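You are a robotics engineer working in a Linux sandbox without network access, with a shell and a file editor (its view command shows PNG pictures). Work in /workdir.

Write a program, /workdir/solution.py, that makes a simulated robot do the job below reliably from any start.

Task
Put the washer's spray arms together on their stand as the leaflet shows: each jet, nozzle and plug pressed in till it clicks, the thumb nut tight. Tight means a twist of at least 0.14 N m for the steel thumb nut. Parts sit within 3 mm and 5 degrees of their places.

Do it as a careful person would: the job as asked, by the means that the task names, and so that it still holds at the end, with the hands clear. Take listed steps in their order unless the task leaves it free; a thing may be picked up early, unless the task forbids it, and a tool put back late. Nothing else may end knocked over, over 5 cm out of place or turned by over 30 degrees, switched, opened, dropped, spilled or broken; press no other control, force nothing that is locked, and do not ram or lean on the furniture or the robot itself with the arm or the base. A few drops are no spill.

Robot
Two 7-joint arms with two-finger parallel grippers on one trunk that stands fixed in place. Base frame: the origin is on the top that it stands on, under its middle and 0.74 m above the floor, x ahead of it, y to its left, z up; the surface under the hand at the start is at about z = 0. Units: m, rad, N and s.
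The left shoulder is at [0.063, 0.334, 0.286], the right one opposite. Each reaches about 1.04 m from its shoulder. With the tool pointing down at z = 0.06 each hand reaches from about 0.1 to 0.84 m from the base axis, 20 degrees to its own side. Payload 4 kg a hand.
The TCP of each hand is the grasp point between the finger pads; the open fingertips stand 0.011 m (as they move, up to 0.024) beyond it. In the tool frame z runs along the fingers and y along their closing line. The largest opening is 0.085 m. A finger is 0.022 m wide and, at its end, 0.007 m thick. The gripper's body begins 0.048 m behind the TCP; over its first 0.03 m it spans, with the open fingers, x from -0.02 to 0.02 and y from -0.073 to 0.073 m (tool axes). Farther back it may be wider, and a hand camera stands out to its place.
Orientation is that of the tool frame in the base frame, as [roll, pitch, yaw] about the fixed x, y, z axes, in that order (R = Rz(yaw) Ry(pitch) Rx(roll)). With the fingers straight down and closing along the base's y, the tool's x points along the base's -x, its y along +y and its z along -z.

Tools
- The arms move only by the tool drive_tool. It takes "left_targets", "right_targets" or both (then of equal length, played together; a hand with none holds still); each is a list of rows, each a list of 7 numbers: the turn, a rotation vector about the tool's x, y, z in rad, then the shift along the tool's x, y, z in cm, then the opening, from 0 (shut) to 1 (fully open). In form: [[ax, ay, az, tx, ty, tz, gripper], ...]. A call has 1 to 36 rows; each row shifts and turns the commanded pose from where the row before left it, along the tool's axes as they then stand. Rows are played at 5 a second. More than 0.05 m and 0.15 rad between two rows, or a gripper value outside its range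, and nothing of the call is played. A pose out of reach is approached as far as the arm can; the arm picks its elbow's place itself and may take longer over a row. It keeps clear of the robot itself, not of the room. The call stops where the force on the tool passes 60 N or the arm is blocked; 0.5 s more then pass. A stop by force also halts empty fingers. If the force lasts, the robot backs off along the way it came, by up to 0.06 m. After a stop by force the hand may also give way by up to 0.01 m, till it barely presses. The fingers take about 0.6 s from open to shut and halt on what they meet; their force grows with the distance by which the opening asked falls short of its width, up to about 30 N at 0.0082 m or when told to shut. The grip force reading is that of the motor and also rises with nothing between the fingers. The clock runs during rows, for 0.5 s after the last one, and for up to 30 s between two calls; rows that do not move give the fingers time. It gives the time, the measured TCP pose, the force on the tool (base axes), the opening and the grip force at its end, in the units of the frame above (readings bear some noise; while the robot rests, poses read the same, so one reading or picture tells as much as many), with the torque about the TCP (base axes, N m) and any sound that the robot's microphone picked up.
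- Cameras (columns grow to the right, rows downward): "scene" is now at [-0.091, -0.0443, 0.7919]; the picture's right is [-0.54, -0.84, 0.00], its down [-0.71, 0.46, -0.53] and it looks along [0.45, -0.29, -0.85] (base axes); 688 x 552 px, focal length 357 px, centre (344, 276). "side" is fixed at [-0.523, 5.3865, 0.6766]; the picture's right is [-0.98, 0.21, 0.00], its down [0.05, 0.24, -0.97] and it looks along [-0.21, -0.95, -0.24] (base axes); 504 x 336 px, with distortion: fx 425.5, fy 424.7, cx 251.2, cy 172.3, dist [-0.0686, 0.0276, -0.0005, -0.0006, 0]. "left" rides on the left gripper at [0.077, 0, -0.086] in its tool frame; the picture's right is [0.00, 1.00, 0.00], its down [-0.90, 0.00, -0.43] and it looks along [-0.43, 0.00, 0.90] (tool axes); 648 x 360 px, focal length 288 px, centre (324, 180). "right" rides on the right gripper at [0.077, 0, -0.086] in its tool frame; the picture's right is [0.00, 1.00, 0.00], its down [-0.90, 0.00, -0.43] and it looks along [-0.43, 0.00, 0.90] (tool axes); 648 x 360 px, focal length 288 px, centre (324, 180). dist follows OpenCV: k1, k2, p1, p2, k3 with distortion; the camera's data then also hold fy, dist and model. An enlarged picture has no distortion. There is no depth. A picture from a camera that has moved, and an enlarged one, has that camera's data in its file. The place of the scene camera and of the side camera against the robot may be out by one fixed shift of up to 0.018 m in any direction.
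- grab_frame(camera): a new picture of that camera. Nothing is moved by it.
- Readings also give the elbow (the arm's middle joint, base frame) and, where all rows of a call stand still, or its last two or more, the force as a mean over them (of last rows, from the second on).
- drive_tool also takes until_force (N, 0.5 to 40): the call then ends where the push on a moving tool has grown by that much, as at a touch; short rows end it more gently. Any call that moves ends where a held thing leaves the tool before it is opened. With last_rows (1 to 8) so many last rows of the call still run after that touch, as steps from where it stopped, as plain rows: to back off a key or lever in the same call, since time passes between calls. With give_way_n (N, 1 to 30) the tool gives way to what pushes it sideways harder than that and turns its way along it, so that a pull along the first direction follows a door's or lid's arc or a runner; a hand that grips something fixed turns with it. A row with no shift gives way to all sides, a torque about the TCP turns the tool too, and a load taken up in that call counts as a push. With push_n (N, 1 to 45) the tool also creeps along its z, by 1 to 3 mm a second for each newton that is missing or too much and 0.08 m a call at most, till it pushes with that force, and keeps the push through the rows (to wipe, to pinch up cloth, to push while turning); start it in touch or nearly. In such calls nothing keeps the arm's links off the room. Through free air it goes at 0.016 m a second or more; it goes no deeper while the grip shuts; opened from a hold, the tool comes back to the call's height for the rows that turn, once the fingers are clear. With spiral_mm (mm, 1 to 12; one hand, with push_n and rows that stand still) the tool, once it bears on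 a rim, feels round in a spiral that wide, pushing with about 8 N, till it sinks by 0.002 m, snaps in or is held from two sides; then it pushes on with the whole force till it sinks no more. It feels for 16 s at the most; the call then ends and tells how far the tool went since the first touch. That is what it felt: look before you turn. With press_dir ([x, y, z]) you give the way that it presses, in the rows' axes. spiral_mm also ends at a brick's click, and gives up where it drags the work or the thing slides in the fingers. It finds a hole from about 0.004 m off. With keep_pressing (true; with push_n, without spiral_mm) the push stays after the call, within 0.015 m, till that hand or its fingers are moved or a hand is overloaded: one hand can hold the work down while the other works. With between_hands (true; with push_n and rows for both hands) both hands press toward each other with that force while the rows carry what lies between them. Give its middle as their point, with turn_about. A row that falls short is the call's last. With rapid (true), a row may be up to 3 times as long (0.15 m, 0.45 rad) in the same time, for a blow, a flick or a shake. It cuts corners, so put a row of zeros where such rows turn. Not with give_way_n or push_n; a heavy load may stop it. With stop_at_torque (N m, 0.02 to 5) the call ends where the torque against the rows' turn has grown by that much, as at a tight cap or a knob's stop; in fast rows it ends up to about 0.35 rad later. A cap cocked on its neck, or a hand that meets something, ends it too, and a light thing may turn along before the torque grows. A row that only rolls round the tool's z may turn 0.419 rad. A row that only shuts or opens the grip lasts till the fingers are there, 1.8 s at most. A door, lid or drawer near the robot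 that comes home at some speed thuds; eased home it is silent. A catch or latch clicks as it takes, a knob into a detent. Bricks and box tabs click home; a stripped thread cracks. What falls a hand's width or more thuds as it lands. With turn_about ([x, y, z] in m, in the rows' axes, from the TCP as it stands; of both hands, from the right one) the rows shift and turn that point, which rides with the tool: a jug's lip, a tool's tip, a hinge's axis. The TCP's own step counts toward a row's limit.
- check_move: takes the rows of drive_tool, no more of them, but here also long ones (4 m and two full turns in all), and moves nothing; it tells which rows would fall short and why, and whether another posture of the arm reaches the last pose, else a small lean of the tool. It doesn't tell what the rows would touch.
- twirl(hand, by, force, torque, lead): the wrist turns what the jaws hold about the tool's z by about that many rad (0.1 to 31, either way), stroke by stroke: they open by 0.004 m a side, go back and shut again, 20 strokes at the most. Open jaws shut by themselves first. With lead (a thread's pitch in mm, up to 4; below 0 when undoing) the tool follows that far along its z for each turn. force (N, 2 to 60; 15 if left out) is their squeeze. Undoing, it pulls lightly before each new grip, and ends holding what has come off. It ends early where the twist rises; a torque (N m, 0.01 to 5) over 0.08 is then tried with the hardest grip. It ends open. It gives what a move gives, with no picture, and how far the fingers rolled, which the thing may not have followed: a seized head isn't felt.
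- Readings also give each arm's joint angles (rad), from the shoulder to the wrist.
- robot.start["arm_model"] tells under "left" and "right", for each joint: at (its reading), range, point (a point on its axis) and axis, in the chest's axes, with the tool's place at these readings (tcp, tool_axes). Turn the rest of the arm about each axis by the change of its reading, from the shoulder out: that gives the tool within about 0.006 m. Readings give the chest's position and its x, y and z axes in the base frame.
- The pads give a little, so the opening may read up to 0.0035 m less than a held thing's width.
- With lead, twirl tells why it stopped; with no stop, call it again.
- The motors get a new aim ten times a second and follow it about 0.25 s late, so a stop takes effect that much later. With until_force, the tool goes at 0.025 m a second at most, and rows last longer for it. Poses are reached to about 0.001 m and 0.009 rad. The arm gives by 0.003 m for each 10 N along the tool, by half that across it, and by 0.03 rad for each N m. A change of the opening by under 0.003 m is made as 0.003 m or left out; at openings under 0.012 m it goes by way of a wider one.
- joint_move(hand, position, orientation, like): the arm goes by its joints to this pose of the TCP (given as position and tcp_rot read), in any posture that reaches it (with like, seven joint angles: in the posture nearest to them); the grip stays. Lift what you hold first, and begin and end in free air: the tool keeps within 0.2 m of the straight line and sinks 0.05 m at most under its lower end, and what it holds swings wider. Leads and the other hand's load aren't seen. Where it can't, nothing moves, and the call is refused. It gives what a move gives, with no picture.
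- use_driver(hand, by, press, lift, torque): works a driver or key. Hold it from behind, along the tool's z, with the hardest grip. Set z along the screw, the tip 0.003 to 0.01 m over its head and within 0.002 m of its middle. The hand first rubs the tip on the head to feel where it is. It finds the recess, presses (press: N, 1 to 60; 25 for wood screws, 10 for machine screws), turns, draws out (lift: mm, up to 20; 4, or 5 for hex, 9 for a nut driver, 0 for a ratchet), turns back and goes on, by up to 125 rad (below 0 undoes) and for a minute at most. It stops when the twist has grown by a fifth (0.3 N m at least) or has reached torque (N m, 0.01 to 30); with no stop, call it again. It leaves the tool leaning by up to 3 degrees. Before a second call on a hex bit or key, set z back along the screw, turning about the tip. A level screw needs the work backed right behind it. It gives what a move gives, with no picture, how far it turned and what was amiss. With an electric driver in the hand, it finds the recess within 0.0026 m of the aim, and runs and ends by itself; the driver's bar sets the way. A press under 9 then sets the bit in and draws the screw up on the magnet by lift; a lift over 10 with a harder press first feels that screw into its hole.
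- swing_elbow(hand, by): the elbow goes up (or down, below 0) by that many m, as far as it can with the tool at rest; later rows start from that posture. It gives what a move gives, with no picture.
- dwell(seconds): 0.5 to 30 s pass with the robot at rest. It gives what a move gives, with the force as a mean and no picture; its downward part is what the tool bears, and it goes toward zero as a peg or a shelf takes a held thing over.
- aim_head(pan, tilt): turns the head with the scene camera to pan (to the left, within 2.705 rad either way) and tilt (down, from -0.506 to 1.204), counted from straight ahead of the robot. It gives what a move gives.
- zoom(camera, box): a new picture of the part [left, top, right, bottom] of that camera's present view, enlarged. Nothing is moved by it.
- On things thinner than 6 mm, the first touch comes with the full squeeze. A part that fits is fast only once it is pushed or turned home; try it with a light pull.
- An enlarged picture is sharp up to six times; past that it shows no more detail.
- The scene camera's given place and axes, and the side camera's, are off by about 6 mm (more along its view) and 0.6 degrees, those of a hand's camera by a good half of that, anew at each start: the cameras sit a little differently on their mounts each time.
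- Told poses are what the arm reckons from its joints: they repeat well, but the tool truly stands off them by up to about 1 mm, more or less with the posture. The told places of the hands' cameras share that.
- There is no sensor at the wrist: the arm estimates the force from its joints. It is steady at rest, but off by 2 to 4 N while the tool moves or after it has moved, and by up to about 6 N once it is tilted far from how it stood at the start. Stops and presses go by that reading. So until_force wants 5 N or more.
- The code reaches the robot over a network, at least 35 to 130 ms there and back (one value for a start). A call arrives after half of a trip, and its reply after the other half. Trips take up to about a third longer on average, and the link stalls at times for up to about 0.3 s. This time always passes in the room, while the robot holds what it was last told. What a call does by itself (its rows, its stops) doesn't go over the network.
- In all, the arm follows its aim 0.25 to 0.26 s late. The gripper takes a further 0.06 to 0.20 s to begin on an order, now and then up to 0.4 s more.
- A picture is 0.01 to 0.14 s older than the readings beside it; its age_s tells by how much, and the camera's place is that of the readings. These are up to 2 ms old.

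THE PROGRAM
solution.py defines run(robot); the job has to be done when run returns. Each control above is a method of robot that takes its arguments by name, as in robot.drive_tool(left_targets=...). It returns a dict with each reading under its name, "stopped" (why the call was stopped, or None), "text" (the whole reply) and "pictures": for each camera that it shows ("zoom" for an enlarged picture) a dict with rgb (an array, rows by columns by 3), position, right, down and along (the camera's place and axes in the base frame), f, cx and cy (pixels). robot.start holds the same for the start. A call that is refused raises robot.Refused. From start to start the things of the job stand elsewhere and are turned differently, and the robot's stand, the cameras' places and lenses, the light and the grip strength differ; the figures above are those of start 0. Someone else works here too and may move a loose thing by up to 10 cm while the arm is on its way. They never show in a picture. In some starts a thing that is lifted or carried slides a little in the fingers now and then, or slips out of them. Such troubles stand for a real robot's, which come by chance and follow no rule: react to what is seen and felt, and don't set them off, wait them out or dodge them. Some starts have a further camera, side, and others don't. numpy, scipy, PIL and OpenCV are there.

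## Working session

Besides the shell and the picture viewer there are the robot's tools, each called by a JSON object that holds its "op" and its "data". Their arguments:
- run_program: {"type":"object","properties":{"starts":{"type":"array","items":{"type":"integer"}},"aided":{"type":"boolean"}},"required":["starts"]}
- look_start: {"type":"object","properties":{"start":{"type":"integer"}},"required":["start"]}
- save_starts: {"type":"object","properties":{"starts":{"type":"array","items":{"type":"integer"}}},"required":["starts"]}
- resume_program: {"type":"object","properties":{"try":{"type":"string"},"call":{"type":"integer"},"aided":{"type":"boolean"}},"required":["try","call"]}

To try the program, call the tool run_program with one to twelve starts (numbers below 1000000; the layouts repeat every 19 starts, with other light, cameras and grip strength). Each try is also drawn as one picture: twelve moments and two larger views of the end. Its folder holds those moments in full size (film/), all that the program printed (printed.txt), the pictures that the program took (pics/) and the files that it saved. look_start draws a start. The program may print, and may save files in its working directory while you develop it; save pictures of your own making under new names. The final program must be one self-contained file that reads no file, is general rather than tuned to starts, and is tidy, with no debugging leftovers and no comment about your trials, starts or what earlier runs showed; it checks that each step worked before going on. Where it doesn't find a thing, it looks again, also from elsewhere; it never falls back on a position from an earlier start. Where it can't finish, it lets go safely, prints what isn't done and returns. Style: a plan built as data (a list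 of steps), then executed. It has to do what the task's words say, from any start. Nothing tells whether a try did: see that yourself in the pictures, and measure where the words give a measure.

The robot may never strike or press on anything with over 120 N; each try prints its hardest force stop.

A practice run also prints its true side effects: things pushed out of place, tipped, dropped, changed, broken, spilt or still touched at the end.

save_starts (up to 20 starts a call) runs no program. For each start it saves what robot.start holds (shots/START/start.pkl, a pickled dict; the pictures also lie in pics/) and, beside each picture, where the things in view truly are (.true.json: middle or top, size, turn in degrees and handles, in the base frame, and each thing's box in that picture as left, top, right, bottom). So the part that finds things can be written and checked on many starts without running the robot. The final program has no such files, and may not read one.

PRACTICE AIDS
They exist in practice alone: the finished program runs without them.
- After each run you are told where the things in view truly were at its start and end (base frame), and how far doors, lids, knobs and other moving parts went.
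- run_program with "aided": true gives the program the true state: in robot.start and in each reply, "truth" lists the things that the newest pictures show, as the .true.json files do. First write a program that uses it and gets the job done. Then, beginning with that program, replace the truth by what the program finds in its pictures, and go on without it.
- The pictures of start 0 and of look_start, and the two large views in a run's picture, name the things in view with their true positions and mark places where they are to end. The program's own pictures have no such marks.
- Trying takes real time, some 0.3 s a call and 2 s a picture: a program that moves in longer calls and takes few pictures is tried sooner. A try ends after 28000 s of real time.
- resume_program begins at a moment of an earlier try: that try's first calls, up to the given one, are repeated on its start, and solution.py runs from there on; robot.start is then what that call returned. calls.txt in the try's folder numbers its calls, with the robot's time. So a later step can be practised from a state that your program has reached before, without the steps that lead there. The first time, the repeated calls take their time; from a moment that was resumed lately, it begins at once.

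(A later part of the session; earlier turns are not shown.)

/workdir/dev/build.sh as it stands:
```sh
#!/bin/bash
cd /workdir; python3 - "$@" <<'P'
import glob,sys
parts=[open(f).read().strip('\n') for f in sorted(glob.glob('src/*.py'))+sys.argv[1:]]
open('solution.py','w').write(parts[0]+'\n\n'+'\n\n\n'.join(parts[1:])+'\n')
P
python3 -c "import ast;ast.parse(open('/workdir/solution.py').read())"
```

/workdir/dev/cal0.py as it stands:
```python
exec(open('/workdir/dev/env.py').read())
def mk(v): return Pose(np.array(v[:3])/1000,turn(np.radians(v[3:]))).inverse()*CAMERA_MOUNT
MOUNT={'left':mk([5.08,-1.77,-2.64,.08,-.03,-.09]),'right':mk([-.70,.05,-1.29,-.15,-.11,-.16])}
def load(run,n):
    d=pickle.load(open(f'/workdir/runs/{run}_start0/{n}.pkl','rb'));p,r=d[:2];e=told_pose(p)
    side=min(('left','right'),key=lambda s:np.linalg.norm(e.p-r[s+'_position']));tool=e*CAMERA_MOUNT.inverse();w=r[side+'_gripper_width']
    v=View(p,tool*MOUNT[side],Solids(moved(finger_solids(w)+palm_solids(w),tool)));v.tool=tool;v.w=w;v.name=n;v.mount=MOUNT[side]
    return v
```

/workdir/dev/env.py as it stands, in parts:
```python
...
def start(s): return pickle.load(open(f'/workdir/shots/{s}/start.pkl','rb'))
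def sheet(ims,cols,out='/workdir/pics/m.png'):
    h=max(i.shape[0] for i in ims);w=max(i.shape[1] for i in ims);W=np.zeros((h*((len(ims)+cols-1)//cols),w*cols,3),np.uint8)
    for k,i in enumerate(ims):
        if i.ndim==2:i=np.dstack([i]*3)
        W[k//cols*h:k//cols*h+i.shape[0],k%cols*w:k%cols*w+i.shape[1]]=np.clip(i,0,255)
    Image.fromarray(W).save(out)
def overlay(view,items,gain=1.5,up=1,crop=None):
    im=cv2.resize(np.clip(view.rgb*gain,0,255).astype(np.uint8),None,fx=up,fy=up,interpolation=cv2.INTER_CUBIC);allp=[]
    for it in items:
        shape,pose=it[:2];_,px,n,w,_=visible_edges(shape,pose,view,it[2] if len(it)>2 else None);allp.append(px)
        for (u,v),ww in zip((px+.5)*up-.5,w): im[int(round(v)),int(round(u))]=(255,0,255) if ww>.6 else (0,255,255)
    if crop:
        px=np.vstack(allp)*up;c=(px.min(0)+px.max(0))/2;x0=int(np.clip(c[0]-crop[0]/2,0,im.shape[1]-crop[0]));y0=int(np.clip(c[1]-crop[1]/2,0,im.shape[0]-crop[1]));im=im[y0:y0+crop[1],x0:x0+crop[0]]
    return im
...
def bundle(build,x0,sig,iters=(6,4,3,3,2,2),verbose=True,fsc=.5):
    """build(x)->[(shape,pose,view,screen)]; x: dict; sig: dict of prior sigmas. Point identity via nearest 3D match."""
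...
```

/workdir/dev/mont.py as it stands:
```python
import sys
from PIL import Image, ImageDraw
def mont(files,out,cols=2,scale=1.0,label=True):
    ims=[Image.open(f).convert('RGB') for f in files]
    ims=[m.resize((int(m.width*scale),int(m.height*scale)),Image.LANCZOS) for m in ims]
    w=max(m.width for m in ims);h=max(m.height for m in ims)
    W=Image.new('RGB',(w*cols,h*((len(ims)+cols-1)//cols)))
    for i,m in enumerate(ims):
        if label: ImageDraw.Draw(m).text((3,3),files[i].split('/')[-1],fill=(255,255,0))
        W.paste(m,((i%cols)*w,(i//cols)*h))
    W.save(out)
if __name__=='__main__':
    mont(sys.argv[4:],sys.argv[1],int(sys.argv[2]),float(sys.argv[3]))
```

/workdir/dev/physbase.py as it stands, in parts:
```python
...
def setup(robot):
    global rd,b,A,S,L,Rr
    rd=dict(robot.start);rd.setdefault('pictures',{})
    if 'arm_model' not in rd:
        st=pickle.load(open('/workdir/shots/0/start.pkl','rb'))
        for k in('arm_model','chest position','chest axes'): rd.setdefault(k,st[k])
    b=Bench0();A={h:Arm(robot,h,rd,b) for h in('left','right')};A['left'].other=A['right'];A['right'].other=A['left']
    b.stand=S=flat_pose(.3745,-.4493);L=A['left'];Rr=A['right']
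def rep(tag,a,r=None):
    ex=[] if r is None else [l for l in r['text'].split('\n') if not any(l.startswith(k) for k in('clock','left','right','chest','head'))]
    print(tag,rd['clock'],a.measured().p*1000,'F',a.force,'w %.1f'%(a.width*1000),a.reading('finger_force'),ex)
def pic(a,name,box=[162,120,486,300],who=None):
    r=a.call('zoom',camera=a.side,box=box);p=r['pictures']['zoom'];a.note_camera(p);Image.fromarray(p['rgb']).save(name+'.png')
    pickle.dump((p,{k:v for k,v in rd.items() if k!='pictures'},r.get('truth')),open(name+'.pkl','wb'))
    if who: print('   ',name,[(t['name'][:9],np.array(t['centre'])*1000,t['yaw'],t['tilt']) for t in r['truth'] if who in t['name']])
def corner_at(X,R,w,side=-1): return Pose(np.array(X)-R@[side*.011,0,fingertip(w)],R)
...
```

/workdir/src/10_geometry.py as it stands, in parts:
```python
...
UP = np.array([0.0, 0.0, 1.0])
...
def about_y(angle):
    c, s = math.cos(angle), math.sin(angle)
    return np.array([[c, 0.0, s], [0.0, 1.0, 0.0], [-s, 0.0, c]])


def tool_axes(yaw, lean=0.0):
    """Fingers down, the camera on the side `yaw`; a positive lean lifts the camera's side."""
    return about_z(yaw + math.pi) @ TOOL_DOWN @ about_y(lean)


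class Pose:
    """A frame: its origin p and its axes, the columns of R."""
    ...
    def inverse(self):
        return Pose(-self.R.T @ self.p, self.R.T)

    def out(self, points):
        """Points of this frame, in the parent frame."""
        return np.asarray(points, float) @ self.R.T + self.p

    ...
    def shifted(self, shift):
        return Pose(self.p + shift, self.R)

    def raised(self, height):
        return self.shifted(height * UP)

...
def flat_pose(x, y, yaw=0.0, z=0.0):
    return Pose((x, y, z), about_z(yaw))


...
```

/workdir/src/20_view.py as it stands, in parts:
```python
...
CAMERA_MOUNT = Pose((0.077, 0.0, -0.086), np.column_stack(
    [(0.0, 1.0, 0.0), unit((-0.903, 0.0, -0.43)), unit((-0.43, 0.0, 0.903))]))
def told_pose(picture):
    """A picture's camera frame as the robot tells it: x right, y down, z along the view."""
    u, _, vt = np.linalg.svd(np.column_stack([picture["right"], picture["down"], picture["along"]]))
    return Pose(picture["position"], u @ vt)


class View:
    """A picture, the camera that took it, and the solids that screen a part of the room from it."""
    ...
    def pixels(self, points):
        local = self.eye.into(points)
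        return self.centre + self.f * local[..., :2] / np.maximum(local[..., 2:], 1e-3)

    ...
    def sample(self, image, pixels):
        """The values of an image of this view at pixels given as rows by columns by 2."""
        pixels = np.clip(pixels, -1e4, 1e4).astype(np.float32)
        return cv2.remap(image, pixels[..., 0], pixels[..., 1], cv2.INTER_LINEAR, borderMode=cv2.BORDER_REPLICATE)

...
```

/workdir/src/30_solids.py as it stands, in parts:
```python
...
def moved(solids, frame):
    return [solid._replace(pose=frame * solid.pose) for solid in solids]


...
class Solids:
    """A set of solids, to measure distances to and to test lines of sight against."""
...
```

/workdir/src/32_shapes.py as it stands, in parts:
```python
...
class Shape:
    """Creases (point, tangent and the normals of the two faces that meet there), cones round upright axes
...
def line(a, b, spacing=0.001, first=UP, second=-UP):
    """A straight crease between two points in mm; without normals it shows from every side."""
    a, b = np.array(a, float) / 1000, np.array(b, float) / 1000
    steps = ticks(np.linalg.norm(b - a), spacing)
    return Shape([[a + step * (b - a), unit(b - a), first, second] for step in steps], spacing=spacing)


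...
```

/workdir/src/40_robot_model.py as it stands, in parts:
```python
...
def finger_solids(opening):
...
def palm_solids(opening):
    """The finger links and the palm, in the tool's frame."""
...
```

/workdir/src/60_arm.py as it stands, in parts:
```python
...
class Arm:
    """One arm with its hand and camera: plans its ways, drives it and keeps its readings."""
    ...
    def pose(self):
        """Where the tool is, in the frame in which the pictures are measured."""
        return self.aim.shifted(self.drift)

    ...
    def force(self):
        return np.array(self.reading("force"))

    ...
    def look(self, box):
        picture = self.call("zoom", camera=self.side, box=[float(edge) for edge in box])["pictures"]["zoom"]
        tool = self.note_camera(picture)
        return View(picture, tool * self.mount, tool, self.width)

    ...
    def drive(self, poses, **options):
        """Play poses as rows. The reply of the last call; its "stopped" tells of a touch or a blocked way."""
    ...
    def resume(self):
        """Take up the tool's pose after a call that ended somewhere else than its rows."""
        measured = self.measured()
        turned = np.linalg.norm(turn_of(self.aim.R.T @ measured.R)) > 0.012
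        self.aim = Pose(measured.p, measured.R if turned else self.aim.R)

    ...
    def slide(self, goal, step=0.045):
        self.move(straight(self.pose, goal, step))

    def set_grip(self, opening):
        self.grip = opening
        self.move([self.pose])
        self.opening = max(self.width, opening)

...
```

View /workdir/pics/m.png

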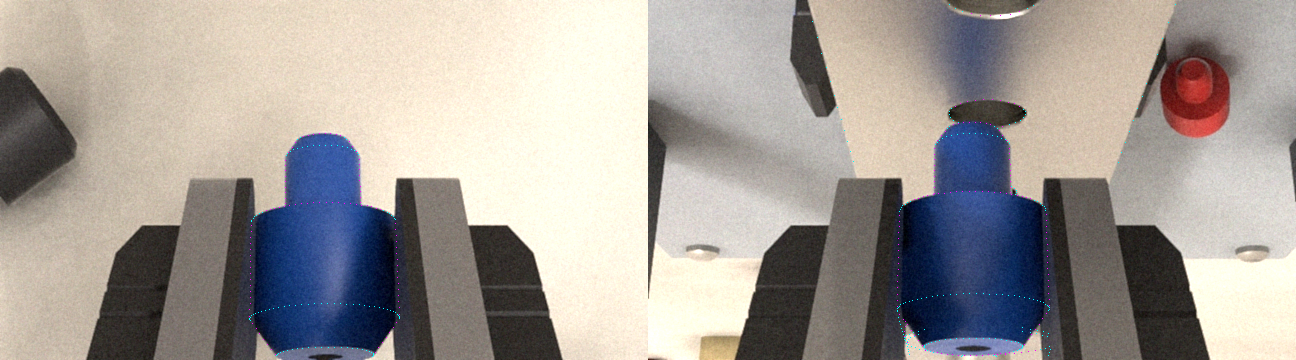

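```bash
cd /workdir && sed -i 's/return View(picture, tool \* self.mount, tool, self.width)/return View(picture, tool * self.mount)/' src/60_arm.py && cat > dev/phys3.py <<'P'
def run(robot):
    setup(robot);a=Rr
    a.aim=Pose(a.aim.p,tool_axes(math.pi/2,.87-math.pi/2));a.grip=0;a.opening=.017
    pic(a,'k1',[243,170,405,260])
    T=a.pose.shifted(np.array([.0017,-.0022,0]));H=np.array([.3764,-.328,.051])
    a.slide(T);pic(a,'k1b',[243,170,405,260])
    for dz in(3,5,6,7,8,9):
        r=a.drive([T.raised(-dz/1000)]);rep('dz %d'%dz,a,r)
    pic(a,'k2',[243,170,405,260],who='blue')
    a.slide(T.raised(-.007));a.set_grip(.025);a.slide(T.raised(.02));pic(a,'k3',[243,170,405,260],who='blue')
    a.set_grip(0)
    R=T.R;P=corner_at(H+.03*UP,R,0,side=1);a.slide(P);rep('over',a)
    for z in(22,20,18,16,14,12,10,8,6):
        r=a.drive([corner_at(H+z/1000*UP,R,0,side=1)]);rep('z %d'%z,a,r)
        if 'click' in r['text'] or a.force[2]>35: break
    pic(a,'k4',[243,170,405,260],who='blue');a.slide(P);pic(a,'k5',[243,170,405,260],who='blue')
P
sed -i "s/if who in t\['name'\]\])/if who in t['name'] and np.linalg.norm(t['centre']-a.pose.p)<.09])/" dev/physbase.py
dev/build.sh dev/physbase.py dev/phys3.py
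```

```text
(no output)
```

{"op": "resume_program", "data": {"try": "012_start0", "call": 46, "aided": true}}

```text
start 0: the program ran to its end; ended at 98 s after 28 calls; force stops 0; side effects: none; picture: runs/013_start0/film.png
truly, at the start (base frame, m): bearing ring middle [0.367, 0.009, 0.005], turned -168.0 degrees; wide wash arm middle [0.34, -0.239, 0.012], turned 12.0 degrees; spacer sleeve middle [0.504, -0.488, 0.011], turned 62.0 degrees; narrow rinse arm middle [0.13, -0.498, 0.008], turned 141.0 degrees; brass bush middle [0.397, -0.88, 0.004], turned -20.0 degrees; steel thumb nut middle [0.605, -0.815, 0.008], turned 159.0 degrees; red rinse nozzle middle [0.3, -0.622, 0.007], turned -102.0 degrees; red rinse nozzle middle [0.419, -0.417, 0.013], turned 101.0 degrees; red rinse nozzle middle [0.364, -0.627, 0.007], turned -66.0 degrees; red rinse nozzle middle [0.202, -0.824, 0.007], turned 100.0 degrees; blue wash jet middle [0.469, -0.112, 0.009], turned -151.0 degrees; blue wash jet middle [0.355, -0.381, 0.015], turned -18.0 degrees; blue wash jet middle [0.511, 0.023, 0.009], turned -102.0 degrees; blue wash jet middle [0.517, -0.112, 0.009], turned -55.0 degrees; orange wash jet middle [0.158, -0.127, 0.009], turned -36.0 degrees; orange wash jet middle [0.202, -0.346, 0.009], turned 114.0 degrees
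truly, at the end (base frame, m): wide wash arm middle [0.374, -0.451, 0.046], turned -90.0 degrees; spacer sleeve middle [0.504, -0.488, 0.011], turned 62.0 degrees; narrow rinse arm middle [0.13, -0.498, 0.008], turned 141.0 degrees; brass bush middle [0.397, -0.88, 0.004], turned -20.0 degrees; steel thumb nut middle [0.605, -0.815, 0.008], turned 159.0 degrees; red rinse nozzle middle [0.3, -0.622, 0.007], turned -102.0 degrees; red rinse nozzle middle [0.419, -0.417, 0.013], turned 101.0 degrees; red rinse nozzle middle [0.202, -0.824, 0.007], turned 100.0 degrees; blue wash jet middle [0.469, -0.112, 0.009], turned -151.0 degrees; blue wash jet middle [0.355, -0.381, 0.015], turned -18.0 degrees; blue wash jet middle [0.511, 0.023, 0.009], turned -102.0 degrees; blue wash jet middle [0.375, -0.328, 0.055], turned 93.0 degrees; orange wash jet middle [0.158, -0.127, 0.009], turned -36.0 degrees; orange wash jet middle [0.202, -0.346, 0.009], turned 114.0 degrees; black end plug middle [0.575, -0.102, 0.009], turned 74.0 degrees; jet board middle [0.329, -0.08, 0.007], turned -90.0 degrees
dz 3 79.3 [ 375.1 -313.3   84. ] F [-0.1  1.3  0.8] w 16.7 29.0 []
dz 5 80.1 [ 375.2 -313.1   82.1] F [-1.5  0.7  0.6] w 16.7 29.4 []
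dz 6 80.9 [ 375.2 -313.3   80.9] F [-1.2  0.2  1.6] w 16.7 29.9 []
dz 7 81.7 [ 375.3 -313.4   79.9] F [-1.  -0.8  0.9] w 16.7 29.6 []
dz 8 82.6 [ 375.  -313.5   78.7] F [-1.  -1.1  0.7] w 16.7 29.8 []
dz 9 83.4 [ 375.2 -313.3   78.2] F [-0.5  0.5 -0.1] w 16.7 30.3 []
    k2 [('blue wash', array([ 375., -329.,   59.]), 92.0, 0)]
    k3 [('blue wash', array([ 375., -329.,   55.]), 93.0, 0)]
over 88.8 [ 375.1 -320.2  106.8] F [-1.2  0.7  1.2] w 0.0 24.4 []
z 22 89.6 [ 375.2 -320.    98.3] F [-2.6  0.1  1.5] w 0.0 24.3 []
z 20 90.5 [ 375.  -320.3   96.7] F [-3.5  0.1  0.4] w 0.0 23.3 []
z 18 91.3 [ 375.1 -320.2   94.3] F [-1.8 -0.6  0.3] w 0.0 24.4 []
z 16 92.2 [ 375.1 -320.1   92.1] F [-1.6 -0.2  0. ] w 0.0 24.5 []
z 14 93.0 [ 375.2 -320.    91.9] F [-2.3 -0.4  5.1] w 0.0 20.2 []
z 12 93.8 [ 375.2 -319.9   91.8] F [-2.6 -0.6  8.1] w 0.0 20.8 []
z 10 94.6 [ 375.2 -319.9   91.7] F [-3.3 -0.5 13.1] w 0.0 19.9 []
z 8 95.4 [ 375.2 -319.8   91.6] F [-3.7 -0.6 18.1] w 0.0 19.4 []
z 6 96.2 [ 375.3 -319.9   91.6] F [-4.1 -0.5 23.3] w 0.0 20.2 []
    k4 [('blue wash', array([ 375., -329.,   54.]), 93.0, 0)]
    k5 [('blue wash', array([ 375., -328.,   55.]), 93.0, 0)]
```

```bash
cd /workdir && cd runs/013_start0 && python3 ../../dev/mont.py ../../pics/m.png 2 0.7 k2.png k3.png k4.png k5.png; tail -5 calls.txt; cd ../..; cat > dev/phys4.py <<'P'
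def run(robot):
    setup(robot);a=Rr
    a.aim=Pose(a.aim.p,tool_axes(math.pi/2,.87-math.pi/2));a.grip=0;a.opening=.017
    pic(a,'k1',[243,170,405,260])
    H=np.array([.3764,-.3285,.051]);R=a.aim.R
    for z in(16,8,6,4,2,0,-2,-4):
        r=a.drive([corner_at(H+z/1000*UP,R,0,side=1)]);rep('z %d'%z,a,r)
        if 'click' in r['text'] or a.force[2]>48: break
    print(r['text'])
    pic(a,'k4',[243,170,405,260],who='blue');a.slide(corner_at(H+.03*UP,R,0,side=1));pic(a,'k5',[243,170,405,260],who='blue')
P
dev/build.sh dev/physbase.py dev/phys4.py
```

```text
70 95.4 s drive_tool
71 96.2 s drive_tool
72 96.4 s zoom
73 97.4 s drive_tool
74 97.6 s zoom
```

View /workdir/pics/m.png

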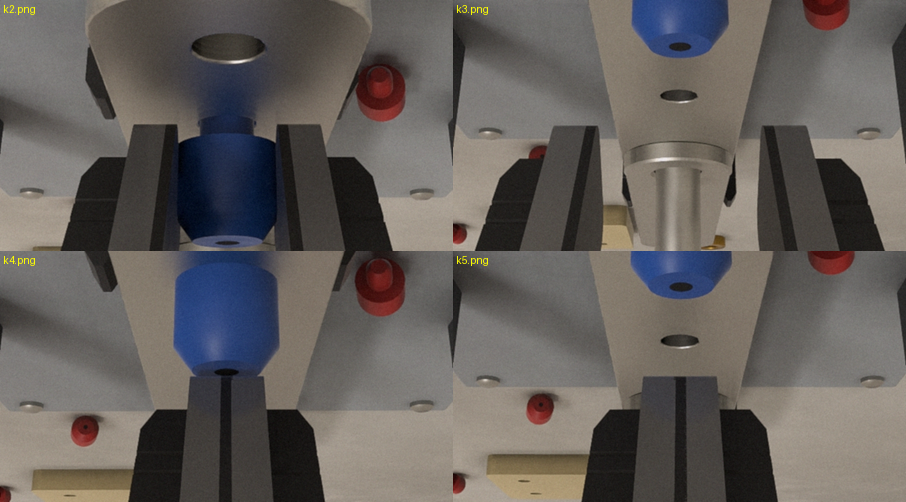

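{"op": "resume_program", "data": {"try": "013_start0", "call": 74, "aided": true}}

```text
start 0: the program ran to its end; ended at 106 s after 12 calls; force stops 0; side effects: none; picture: runs/014_start0/film.png
truly, at the start (base frame, m): bearing ring middle [0.367, 0.009, 0.005], turned -168.0 degrees; wide wash arm middle [0.34, -0.239, 0.012], turned 12.0 degrees; spacer sleeve middle [0.504, -0.488, 0.011], turned 62.0 degrees; narrow rinse arm middle [0.13, -0.498, 0.008], turned 141.0 degrees; brass bush middle [0.397, -0.88, 0.004], turned -20.0 degrees; steel thumb nut middle [0.605, -0.815, 0.008], turned 159.0 degrees; red rinse nozzle middle [0.3, -0.622, 0.007], turned -102.0 degrees; red rinse nozzle middle [0.419, -0.417, 0.013], turned 101.0 degrees; red rinse nozzle middle [0.364, -0.627, 0.007], turned -66.0 degrees; red rinse nozzle middle [0.202, -0.824, 0.007], turned 100.0 degrees; blue wash jet middle [0.469, -0.112, 0.009], turned -151.0 degrees; blue wash jet middle [0.355, -0.381, 0.015], turned -18.0 degrees; blue wash jet middle [0.511, 0.023, 0.009], turned -102.0 degrees; blue wash jet middle [0.517, -0.112, 0.009], turned -55.0 degrees; orange wash jet middle [0.158, -0.127, 0.009], turned -36.0 degrees; orange wash jet middle [0.202, -0.346, 0.009], turned 114.0 degrees
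truly, at the end (base frame, m): wide wash arm middle [0.374, -0.451, 0.046], turned -90.0 degrees; spacer sleeve middle [0.504, -0.488, 0.011], turned 62.0 degrees; narrow rinse arm middle [0.13, -0.498, 0.008], turned 141.0 degrees; brass bush middle [0.397, -0.88, 0.004], turned -20.0 degrees; steel thumb nut middle [0.605, -0.815, 0.008], turned 159.0 degrees; red rinse nozzle middle [0.3, -0.622, 0.007], turned -102.0 degrees; red rinse nozzle middle [0.419, -0.417, 0.013], turned 101.0 degrees; red rinse nozzle middle [0.202, -0.824, 0.007], turned 100.0 degrees; blue wash jet middle [0.469, -0.112, 0.009], turned -151.0 degrees; blue wash jet middle [0.355, -0.381, 0.015], turned -18.0 degrees; blue wash jet middle [0.511, 0.023, 0.009], turned -102.0 degrees; blue wash jet middle [0.375, -0.328, 0.055], turned 93.0 degrees; orange wash jet middle [0.158, -0.127, 0.009], turned -36.0 degrees; orange wash jet middle [0.202, -0.346, 0.009], turned 114.0 degrees; black end plug middle [0.575, -0.102, 0.009], turned 74.0 degrees; jet board middle [0.329, -0.08, 0.007], turned -90.0 degrees
z 16 98.8 [ 375.6 -321.3   92.6] F [0.4 0.2 0.1] w 0.0 24.5 []
z 8 99.6 [ 376.2 -320.8   91.8] F [-0.8  1.3 18.1] w 0.0 20.1 []
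z 6 100.4 [ 376.2 -320.7   91.7] F [-1.2  1.6 23.6] w 0.0 19.3 []
z 4 101.2 [ 376.2 -320.7   91.6] F [-2.   1.6 28.8] w 0.0 20.2 []
z 2 102.2 [ 376.2 -320.6   91.5] F [-2.5  1.7 33.7] w 0.0 19.9 []
z 0 103.1 [ 376.2 -320.5   91.5] F [-3.4  2.1 38.7] w 0.0 19.5 []
z -2 103.9 [ 376.2 -320.4   91.4] F [-3.1  1.8 41.1] w 0.0 19.7 []
z -4 104.8 [ 376.2 -320.3   91.3] F [-3.7  2.1 46.5] w 0.0 20.2 []
clock: 104.8
left_position: [0.3599, 0.3993, 0.3999]
left_tcp_rot: [3.138, 0.0, 0.002]
left_force: [-0.6, -1.1, 1.5]
left_torque: [0.06, -0.14, -0.06]
left_gripper_width: 0.0851
left_finger_force: 0.0
left_joint angles: [0.175, -0.026, 0.398, 1.587, 0.007, 1.581, 0.222]
left_elbow: [0.053, 0.337, 0.7069]
right_position: [0.3762, -0.3203, 0.0913]
right_tcp_rot: [3.133, 0.716, 1.566]
right_force: [-3.7, 2.1, 46.5]
right_torque: [-0.01, 0.03, -0.25]
right_gripper_width: 0.0
right_finger_force: 20.2
right_joint angles: [0.218, 0.752, -0.531, 2.07, 0.944, 1.225, 0.127]
right_elbow: [0.34, -0.2741, 0.5947]
right joints allow a turn about the tool's z of: [5.585, -3.316]
chest position: [-0.0001, 0.0, 0.2859]
chest axes: [[1.0, 0.0, 0.0006], [0.0, 1.0, -0.0005], [-0.0006, 0.0005, 1.0]]
head pan, tilt: [-0.571, 1.007]
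    k4 [('blue wash', array([ 355., -381.,   15.]), -18.0, 90), ('blue wash', array([ 375., -328.,   54.]), 93.0, 0)]
    k5 [('blue wash', array([ 375., -328.,   55.]), 93.0, 0)]
```

```bash
cd /workdir && sed -n 48,62p runs/013_start0/calls.txt | tr '\n' ';'; cat >> dev/physbase.py <<'P'
_call=Arm.call
def _c(s,control,**k):
    r=_call(s,control,**k)
    ex=[l for l in r['text'].split('\n') if not any(l.startswith(k) for k in('clock','left_','right_','chest','head','right joints','left joints'))]
    if control not in('zoom','check_move') and ex: print('  >>',r['clock'],control,ex,[ (k,r[k]) for k in r if 'sound' in k])
    return r
Arm.call=_c
P
cat > dev/phys4.py <<'P'
def run(robot):
    setup(robot);a=Rr
    a.aim=Pose(a.aim.p,tool_axes(math.pi/2,.87-math.pi/2));a.grip=0;a.opening=.017
    pic(a,'k1',[243,170,405,260]);T=a.pose
    for dz in(1,2,3,4,5,6):
        r=a.drive([T.raised(-dz/1000)]);rep('dz %d'%dz,a)
        if a.force[2]>8: break
    pic(a,'k2',[243,170,405,260],who='blue')
    a.slide(a.pose.raised(.003));a.set_grip(.025);pic(a,'k2',[243,170,405,260],who='blue');a.slide(T.raised(.03));a.set_grip(0)
    H=np.array([.3764,-.3285,.051]);R=a.aim.R
    for z in(18,14,12,10,8,4):
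        r=a.drive([corner_at(H+z/1000*UP,R,0,side=1)]);rep('z %d'%z,a)
    a.slide(corner_at(H+.03*UP,R,0,side=1));pic(a,'k5',[243,170,405,260],who='blue')
P
dev/build.sh dev/physbase.py dev/phys4.py
```

```text
48 78.1 s drive_tool;49 78.2 s zoom;50 79.3 s drive_tool;51 80.1 s drive_tool;52 80.9 s drive_tool;53 81.7 s drive_tool;54 82.6 s drive_tool;55 83.4 s drive_tool;56 83.5 s zoom;57 84.5 s drive_tool;58 85.6 s drive_tool;59 86.4 s drive_tool;60 86.5 s zoom;61 87.9 s drive_tool;62 88.8 s drive_tool;
```

{"op": "resume_program", "data": {"try": "013_start0", "call": 56, "aided": true}}

```text
start 0: the program ran to its end; ended at 98 s after 20 calls; force stops 0; side effects: none; picture: runs/015_start0/film.png
truly, at the start (base frame, m): bearing ring middle [0.367, 0.009, 0.005], turned -168.0 degrees; wide wash arm middle [0.34, -0.239, 0.012], turned 12.0 degrees; spacer sleeve middle [0.504, -0.488, 0.011], turned 62.0 degrees; narrow rinse arm middle [0.13, -0.498, 0.008], turned 141.0 degrees; brass bush middle [0.397, -0.88, 0.004], turned -20.0 degrees; steel thumb nut middle [0.605, -0.815, 0.008], turned 159.0 degrees; red rinse nozzle middle [0.3, -0.622, 0.007], turned -102.0 degrees; red rinse nozzle middle [0.419, -0.417, 0.013], turned 101.0 degrees; red rinse nozzle middle [0.364, -0.627, 0.007], turned -66.0 degrees; red rinse nozzle middle [0.202, -0.824, 0.007], turned 100.0 degrees; blue wash jet middle [0.469, -0.112, 0.009], turned -151.0 degrees; blue wash jet middle [0.355, -0.381, 0.015], turned -18.0 degrees; blue wash jet middle [0.511, 0.023, 0.009], turned -102.0 degrees; blue wash jet middle [0.517, -0.112, 0.009], turned -55.0 degrees; orange wash jet middle [0.158, -0.127, 0.009], turned -36.0 degrees; orange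 wash jet middle [0.202, -0.346, 0.009], turned 114.0 degrees
truly, at the end (base frame, m): wide wash arm middle [0.374, -0.45, 0.046], turned -90.0 degrees; spacer sleeve middle [0.504, -0.488, 0.011], turned 62.0 degrees; narrow rinse arm middle [0.13, -0.498, 0.008], turned 141.0 degrees; brass bush middle [0.397, -0.88, 0.004], turned -20.0 degrees; steel thumb nut middle [0.605, -0.815, 0.008], turned 159.0 degrees; red rinse nozzle middle [0.3, -0.622, 0.007], turned -102.0 degrees; red rinse nozzle middle [0.419, -0.417, 0.013], turned 101.0 degrees; red rinse nozzle middle [0.202, -0.824, 0.007], turned 100.0 degrees; blue wash jet middle [0.469, -0.112, 0.009], turned -151.0 degrees; blue wash jet middle [0.355, -0.381, 0.015], turned -18.0 degrees; blue wash jet middle [0.511, 0.023, 0.009], turned -102.0 degrees; blue wash jet middle [0.375, -0.328, 0.055], turned 92.0 degrees; orange wash jet middle [0.158, -0.127, 0.009], turned -36.0 degrees; orange wash jet middle [0.202, -0.346, 0.009], turned 114.0 degrees; black end plug middle [0.575, -0.102, 0.009], turned 74.0 degrees; jet board middle [0.329, -0.08, 0.007], turned -90.0 degrees
dz 1 84.8 [ 375.2 -313.    77.2] F [-0.3 -0.4  0.3] w 16.7 30.1 []
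dz 2 85.6 [ 375.2 -313.    77.2] F [-0.8 -0.4  2.5] w 16.7 30.7 []
dz 3 86.4 [ 375.2 -312.9   77.1] F [-1.3 -0.2  5.3] w 16.7 29.8 []
dz 4 87.2 [ 375.2 -312.9   77.1] F [-1.6  0.2  8. ] w 16.7 29.5 []
dz 5 88.1 [ 375.2 -312.8   77.1] F [-1.8  0.2 10.4] w 16.7 29.3 []
    k2 [('blue wash', array([ 375., -328.,   58.]), 92.0, 0)]
    k2 [('blue wash', array([ 375., -328.,   54.]), 92.0, 0)]
z 18 93.2 [ 376.  -321.8   94.1] F [-0.7  0.9 -1. ] w 0.0 24.4 []
z 14 94.1 [ 376.  -321.8   91.9] F [-1.1  0.9  3.5] w 0.0 19.5 []
z 12 94.9 [ 376.  -321.7   91.8] F [-1.7  0.9  8.7] w 0.0 20.2 []
z 10 95.7 [ 376.  -321.7   91.7] F [-2.4  1.  13.7] w 0.0 19.8 []
z 8 96.6 [ 376.  -321.6   91.5] F [-2.7  0.9 18.8] w 0.0 20.2 []
z 4 97.4 [ 376.  -321.5   91.4] F [-3.6  1.1 26.7] w 0.0 20.8 []
    k5 [('blue wash', array([ 375., -328.,   55.]), 92.0, 0)]
```

```bash
cd /workdir && cat > dev/phys3.py <<'P'
def run(robot):
    setup(robot);a=Rr
    a.aim=Pose(a.aim.p,tool_axes(math.pi/2,.87-math.pi/2));a.grip=0;a.opening=.017
    pic(a,'k1',[243,170,405,260])
    T=a.pose.shifted(np.array([.0014,-.0022-.032,0]));H=np.array([.376,-.3603,.051])
    a.slide(T);pic(a,'k1b',[243,170,405,260])
    for dz in(3,5,6,7,8,9,10,11,12):
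        r=a.drive([T.raised(-dz/1000)]);rep('dz %d'%dz,a)
        if a.force[2]>6: break
    pic(a,'k2',[243,170,405,260],who='blue')
    a.slide(a.pose.raised(.002));a.set_grip(.025);pic(a,'k3',[243,170,405,260],who='blue');a.slide(T.raised(.02))
    a.set_grip(0)
    R=T.R;P=corner_at(H+.03*UP,R,0,side=1);a.slide(P);rep('over',a)
    for z in(20,18,16,14,12,10,8,6,4,2):
        r=a.drive([corner_at(H+z/1000*UP,R,0,side=1)]);rep('z %d'%z,a)
        if 'click' in r['text'] or a.force[2]>35: break
    pic(a,'k4',[243,170,405,260],who='blue');a.slide(P);pic(a,'k5',[243,170,405,260],who='blue')
P
dev/build.sh dev/physbase.py dev/phys3.py
```

```text
(no output)
```

{"op": "resume_program", "data": {"try": "012_start0", "call": 46, "aided": true}}

```text
start 0: the program ran to its end; ended at 96 s after 26 calls; force stops 0; side effects: none; picture: runs/016_start0/film.png
truly, at the start (base frame, m): bearing ring middle [0.367, 0.009, 0.005], turned -168.0 degrees; wide wash arm middle [0.34, -0.239, 0.012], turned 12.0 degrees; spacer sleeve middle [0.504, -0.488, 0.011], turned 62.0 degrees; narrow rinse arm middle [0.13, -0.498, 0.008], turned 141.0 degrees; brass bush middle [0.397, -0.88, 0.004], turned -20.0 degrees; steel thumb nut middle [0.605, -0.815, 0.008], turned 159.0 degrees; red rinse nozzle middle [0.3, -0.622, 0.007], turned -102.0 degrees; red rinse nozzle middle [0.419, -0.417, 0.013], turned 101.0 degrees; red rinse nozzle middle [0.364, -0.627, 0.007], turned -66.0 degrees; red rinse nozzle middle [0.202, -0.824, 0.007], turned 100.0 degrees; blue wash jet middle [0.469, -0.112, 0.009], turned -151.0 degrees; blue wash jet middle [0.355, -0.381, 0.015], turned -18.0 degrees; blue wash jet middle [0.511, 0.023, 0.009], turned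 -102.0 degrees; blue wash jet middle [0.517, -0.112, 0.009], turned -55.0 degrees; orange wash jet middle [0.158, -0.127, 0.009], turned -36.0 degrees; orange wash jet middle [0.202, -0.346, 0.009], turned 114.0 degrees
truly, at the end (base frame, m): wide wash arm middle [0.374, -0.451, 0.046], turned -90.0 degrees; spacer sleeve middle [0.504, -0.488, 0.011], turned 62.0 degrees; narrow rinse arm middle [0.13, -0.498, 0.008], turned 141.0 degrees; brass bush middle [0.397, -0.88, 0.004], turned -20.0 degrees; red rinse nozzle middle [0.3, -0.622, 0.007], turned -102.0 degrees; red rinse nozzle middle [0.419, -0.417, 0.013], turned 101.0 degrees; red rinse nozzle middle [0.202, -0.824, 0.007], turned 100.0 degrees; blue wash jet middle [0.469, -0.112, 0.009], turned -151.0 degrees; blue wash jet middle [0.355, -0.381, 0.015], turned -18.0 degrees; blue wash jet middle [0.511, 0.023, 0.009], turned -102.0 degrees; blue wash jet middle [0.375, -0.361, 0.054], turned 92.0 degrees; orange wash jet middle [0.158, -0.127, 0.009], turned -36.0 degrees; orange wash jet middle [0.202, -0.346, 0.009], turned 114.0 degrees; black end plug middle [0.575, -0.102, 0.009], turned 74.0 degrees; black end plug middle [0.583, -0.233, 0.009], turned -23.0 degrees; jet board middle [0.329, -0.08, 0.007], turned -90.0 degrees
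dz 3 79.2 [ 375.  -345.3   83.4] F [-0.1  1.1  2.1] w 16.7 29.0 []
dz 5 80.1 [ 375.  -345.2   82.3] F [-0.6  0.3  4.8] w 16.7 30.1 []
dz 6 80.9 [ 375.2 -345.1   81.4] F [-0.8  1.2  6.2] w 16.7 30.0 []
    k2 [('blue wash', array([ 355., -381.,   15.]), -18.0, 90), ('blue wash', array([ 375., -361.,   62.]), 92.0, 0)]
    k3 [('blue wash', array([ 355., -381.,   15.]), -18.0, 90), ('blue wash', array([ 375., -361.,   64.]), 92.0, 1)]
over 86.3 [ 374.8 -353.3  106.5] F [-1.2  0.9  0.3] w 0.0 23.7 []
z 20 87.2 [ 375.  -353.6   99. ] F [-2.2  0.3  3.9] w 0.0 20.2 []
z 18 88.0 [ 374.8 -354.4   97.7] F [-2.8  0.3  6.8] w 0.0 20.2 []
z 16 88.9 [ 374.8 -353.8   96.9] F [-2.6  0.2  9.6] w 0.0 20.0 []
z 14 89.7 [ 374.8 -354.    96. ] F [-2.9 -0.3 13.1] w 0.0 19.9 []
  >> 90.5 drive_tool ['heard: snap'] []
z 12 90.5 [ 374.9 -353.1   92.1] F [-2.6 -1.   9.1] w 0.0 20.7 []
z 10 91.3 [ 374.8 -353.2   91.9] F [-3.1 -0.3 13. ] w 0.0 20.0 []
z 8 92.2 [ 374.8 -353.2   91.7] F [-3.8  0.2 18.3] w 0.0 20.4 []
z 6 93.0 [ 374.8 -353.2   91.6] F [-4.   0.3 20.8] w 0.0 20.2 []
z 4 93.8 [ 374.7 -352.9   91.5] F [-4.4  0.4 25.7] w 0.0 20.4 []
z 2 94.7 [ 374.7 -352.9   91.4] F [-5.2  0.7 30.6] w 0.0 20.2 []
    k4 [('blue wash', array([ 355., -381.,   15.]), -18.0, 90), ('blue wash', array([ 375., -361.,   54.]), 92.0, 1)]
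    k5 [('blue wash', array([ 375., -361.,   54.]), 92.0, 0)]
```

```bash
cd /workdir && cat > dev/phys3.py <<'P'
def run(robot):
    setup(robot);a=Rr
    a.aim=Pose(a.aim.p,tool_axes(math.pi/2,.87-math.pi/2));a.grip=0;a.opening=.017
    pic(a,'k1',[243,170,405,260]);T=a.pose
    for dz in(2,4,6,8,10,11,12,13,14,15,16,17,18):
        r=a.drive([T.raised(-dz/1000)]);rep('dz %d'%dz,a)
        if a.force[2]>22: break
    pic(a,'k2',[243,170,405,260],who='blue')
    a.resume();a.slide(a.pose.raised(-.001));rep('relax',a);pic(a,'k2',[243,170,405,260],who='blue');a.set_grip(.025);pic(a,'k3',[243,170,405,260],who='blue');a.slide(T.raised(.02))
    pic(a,'k3',[243,170,405,260],who='blue')
P
dev/build.sh dev/physbase.py dev/phys3.py
```

```text
(no output)
```

{"op": "resume_program", "data": {"try": "016_start0", "call": 49, "aided": true}}

```text
start 0: the program ran to its end; ended at 94 s after 21 calls; force stops 0; side effects: none; picture: runs/017_start0/film.png
truly, at the start (base frame, m): bearing ring middle [0.367, 0.009, 0.005], turned -168.0 degrees; wide wash arm middle [0.34, -0.239, 0.012], turned 12.0 degrees; spacer sleeve middle [0.504, -0.488, 0.011], turned 62.0 degrees; narrow rinse arm middle [0.13, -0.498, 0.008], turned 141.0 degrees; brass bush middle [0.397, -0.88, 0.004], turned -20.0 degrees; steel thumb nut middle [0.605, -0.815, 0.008], turned 159.0 degrees; red rinse nozzle middle [0.3, -0.622, 0.007], turned -102.0 degrees; red rinse nozzle middle [0.419, -0.417, 0.013], turned 101.0 degrees; red rinse nozzle middle [0.364, -0.627, 0.007], turned -66.0 degrees; red rinse nozzle middle [0.202, -0.824, 0.007], turned 100.0 degrees; blue wash jet middle [0.469, -0.112, 0.009], turned -151.0 degrees; blue wash jet middle [0.355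, -0.381, 0.015], turned -18.0 degrees; blue wash jet middle [0.511, 0.023, 0.009], turned -102.0 degrees; blue wash jet middle [0.517, -0.112, 0.009], turned -55.0 degrees; orange wash jet middle [0.158, -0.127, 0.009], turned -36.0 degrees; orange wash jet middle [0.202, -0.346, 0.009], turned 114.0 degrees
truly, at the end (base frame, m): wide wash arm middle [0.374, -0.45, 0.046], turned -90.0 degrees; spacer sleeve middle [0.504, -0.488, 0.011], turned 62.0 degrees; narrow rinse arm middle [0.13, -0.498, 0.008], turned 141.0 degrees; brass bush middle [0.397, -0.88, 0.004], turned -20.0 degrees; red rinse nozzle middle [0.3, -0.622, 0.007], turned -102.0 degrees; red rinse nozzle middle [0.419, -0.417, 0.013], turned 101.0 degrees; red rinse nozzle middle [0.202, -0.824, 0.007], turned 100.0 degrees; blue wash jet middle [0.469, -0.112, 0.009], turned -151.0 degrees; blue wash jet middle [0.355, -0.381, 0.015], turned -18.0 degrees; blue wash jet middle [0.511, 0.023, 0.009], turned -102.0 degrees; blue wash jet middle [0.375, -0.36, 0.058], turned 92.0 degrees; orange wash jet middle [0.158, -0.127, 0.009], turned -36.0 degrees; orange wash jet middle [0.202, -0.346, 0.009], turned 114.0 degrees; black end plug middle [0.575, -0.102, 0.009], turned 74.0 degrees; jet board middle [0.329, -0.08, 0.007], turned -90.0 degrees; leaflet middle [0.641, -0.496, 0.133], turned -90.0 degrees
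dz 2 79.4 [ 374.9 -345.1   85.3] F [0.1 0.5 1.6] w 16.7 30.1 []
dz 4 80.3 [ 375.  -345.2   83.4] F [-0.9  1.   1. ] w 16.7 30.7 []
dz 6 81.1 [ 374.9 -345.2   82.3] F [-0.5  0.1  4.7] w 16.7 29.5 []
dz 8 82.0 [ 374.9 -345.    81.1] F [-0.8  0.3  6.7] w 16.7 30.0 []
dz 10 82.8 [ 375.1 -345.    79.9] F [-0.8 -0.2  8.1] w 16.7 29.7 []
dz 11 83.6 [ 375.1 -345.    79.5] F [-0.6  0.2  9.3] w 16.7 29.3 []
dz 12 84.5 [ 375.1 -345.    78.8] F [-0.9  0.6 11.2] w 16.7 29.9 []
dz 13 85.3 [ 375.1 -345.    78.7] F [-0.9  0.6 11.9] w 16.7 29.0 []
dz 14 86.2 [ 374.9 -345.    78.1] F [-1.5  0.9 12.8] w 16.7 29.7 []
dz 15 87.0 [ 374.9 -345.1   77.4] F [-1.7  0.7 14.4] w 16.7 29.5 []
dz 16 87.8 [ 374.9 -345.1   77.4] F [-2.1  0.7 16.2] w 16.7 29.7 []
dz 17 88.7 [ 374.9 -345.1   77.4] F [-4.4  2.1 19.3] w 16.7 29.7 []
dz 18 89.5 [ 374.9 -345.1   77.3] F [-4.7  2.3 21.7] w 16.7 30.0 []
    k2 [('blue wash', array([ 355., -381.,   15.]), -18.0, 90), ('blue wash', array([ 375., -360.,   58.]), 92.0, 1)]
relax 90.6 [ 375.  -345.    77.3] F [-5.2  2.2 24.1] w 16.7 29.7 []
    k2 [('blue wash', array([ 355., -381.,   15.]), -18.0, 90), ('blue wash', array([ 375., -360.,   58.]), 92.0, 1)]
    k3 [('blue wash', array([ 355., -381.,   15.]), -18.0, 90), ('blue wash', array([ 375., -360.,   58.]), 92.0, 0)]
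    k3 [('blue wash', array([ 375., -360.,   58.]), 92.0, 0)]
```

```bash
cd /workdir && cat > /tmp/d.py <<'P'
exec(open('dev/cal0.py').read())
seen=set()
for s in range(19):
    o={}
    for f in glob.glob(f'shots/{s}/pics/*.true.json'):
        d=json.load(open(f));L=[v for v in d.values() if isinstance(v,list) and v and isinstance(v[0],dict)]
        for t in (L[0] if L else []):
            if any(k in t['name'] for k in('leaflet','board')):
                o[(t['name'],tuple(t['centre']))]=t['yaw']
                if t['name'] not in seen: seen.add(t['name']);print(t)
    print(s,[(k[0][:4],k[1][:2],y) for k,y in o.items()])
ims=[]
for s in (0,9):
    D=pickle.load(open(f'runs/008_start{s}/data.pkl','rb'))
    sc=[d for d in D if d['tag']=='scan'];print(len(sc))
    ims+=[cv2.resize(np.array(sc[i]['pic']['rgb']),None,fx=.66,fy=.66,interpolation=cv2.INTER_AREA) for i in((0,1,6,7,8,9) if s==0 else (0,1,6,7,8,9))]
sheet(ims,3)
P
python3 /tmp/d.py
```

```text
0 []
{'name': 'leaflet', 'centre': [0.687, -0.182, 0.133], 'size': [0.42, 0.193, 0.265], 'yaw': -90.0, 'tilt': 0, 'foot_top_z': [0.0, 0.265], 'box': [50, 116, 66, 138]}
{'name': 'nozzle board', 'centre': [0.289, -0.505, 0.007], 'size': [0.096, 0.096, 0.014], 'yaw': -90.0, 'tilt': 0, 'foot_top_z': [0.0, 0.014]}
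1 [('leaf', (0.687, -0.182), -90.0), ('nozz', (0.289, -0.505), -90.0)]
2 []
3 []
4 []
5 []
6 []
7 []
8 []
9 []
10 []
11 []
12 []
13 []
14 []
15 []
16 []
17 []
18 []
10
12
```

View /workdir/pics/m.png

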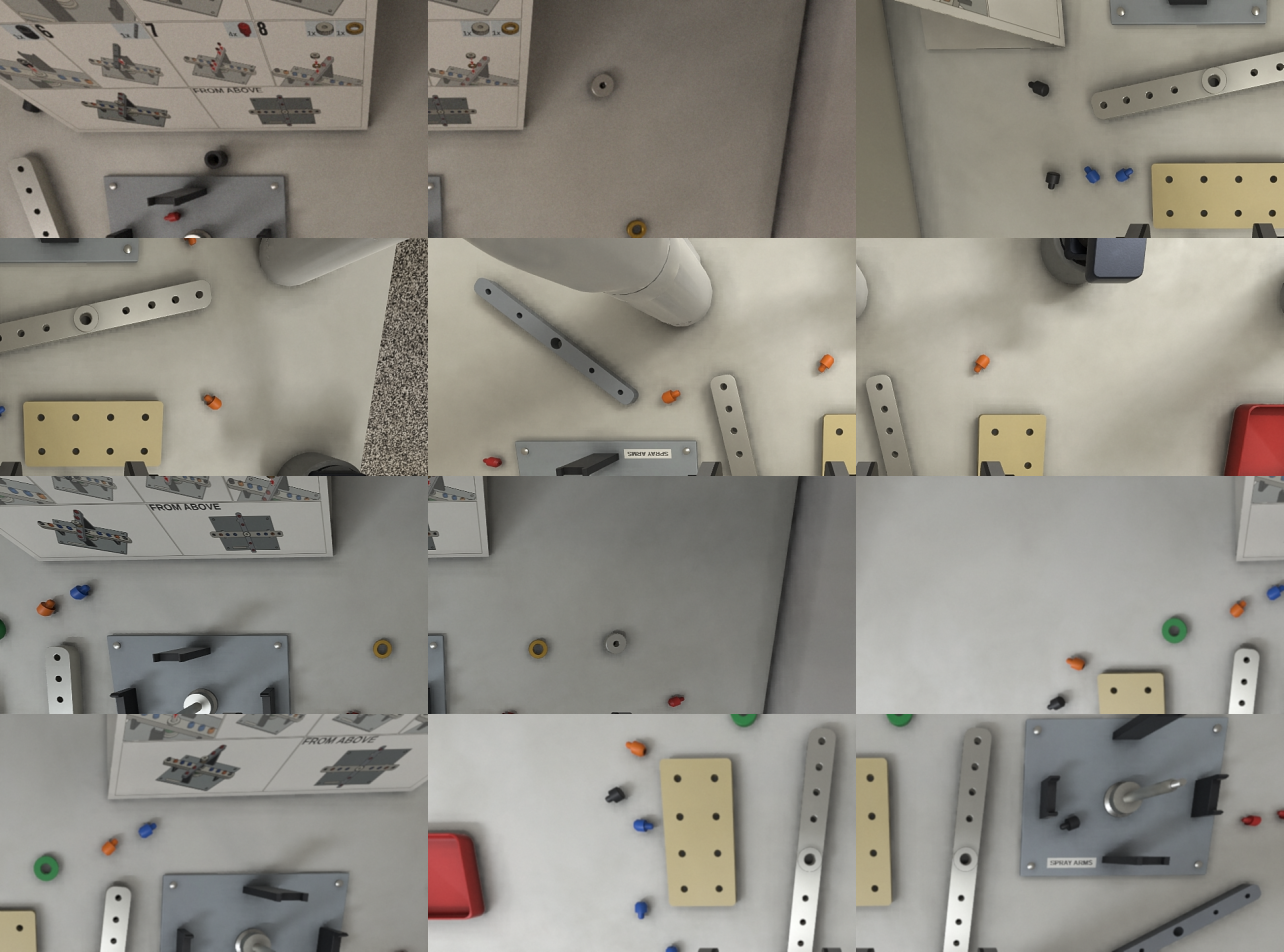

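```bash
cd /workdir && cat > /tmp/d.py <<'P'
exec(open('dev/cal0.py').read())
D=pickle.load(open(f'runs/008_start0/data.pkl','rb'))
def mv(d): t=told_pose(d['pic'])*CAMERA_MOUNT.inverse();return View(d['pic'],t*MOUNT[d['side']],Solids(moved(finger_solids(d['width'])+palm_solids(d['width']),t)))
sc=[mv(d) for d in D if d['tag']=='scan'];op=[mv(d) for d in D if d['tag']=='open' and d['side']=='right']
st=start(0);p=st['pictures']['right'];full=mv(dict(pic=p,side='right',width=.085))
def leaf(d):
    s=Shape();w=d['w'];H=d['H'];i=d['i']
    for a,b in(((0,-w),(0,w)),((H,-w),(H,w)),((0,w),(H,w)),((0,-w),(H,-w)),((d['l1'],-w+i),(d['l1'],w-i)),((d['l2'],-w+i),(d['l2'],w-i))):
        s+=line((0,a[1],a[0]),(0,b[1],b[0]),.006)
    return s.at(Pose((0,0,d['z']/1000),about_y(math.radians(d['lean']))))
x=dict(w=210,H=290,i=7,l1=85,l2=170,z=1,lean=24,x=544.5,y=-496,yaw=0);sig=dict(w=2,H=3,z=1,lean=1,x=3,y=3,yaw=1)
V=[sc[0],sc[1],sc[6],op[0],full]
x=bundle(lambda x:[(leaf(x),flat_pose(x['x']/1000,x['y']/1000,math.radians(x['yaw'])),v,None) for v in V],x,sig,iters=(8,5,3,2))
F=flat_pose(x['x']/1000,x['y']/1000,math.radians(x['yaw']))*Pose((0,0,x['z']/1000),about_y(math.radians(x['lean'])))
g=np.stack(np.meshgrid(np.arange(.31,-.02,-.001),np.arange(.23,-.23,-.001),indexing='ij'),-1);P=F.out(np.dstack([0*g[...,0],g[...,1],g[...,0]]))
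ims=[]
for v in(full,sc[0]):
    im=v.sample(v.rgb,v.pixels(P))*1.5;im[10::50,::4]=(255,0,255);ims.append(im)
ims.append(overlay(sc[0],[(leaf(x),flat_pose(x['x']/1000,x['y']/1000,math.radians(x['yaw'])))]));ims.append(overlay(sc[6],[(leaf(x),flat_pose(x['x']/1000,x['y']/1000,math.radians(x['yaw'])))]))
sheet(ims,2)
P
python3 /tmp/d.py
```

```text
w=207.82(0.13) H=290.00(3.00) z=6.02(0.19) lean=24.11(0.09) x=544.24(0.09) y=-497.49(0.14) yaw=0.43(0.03) | rms 0.33 sup 0.53
```

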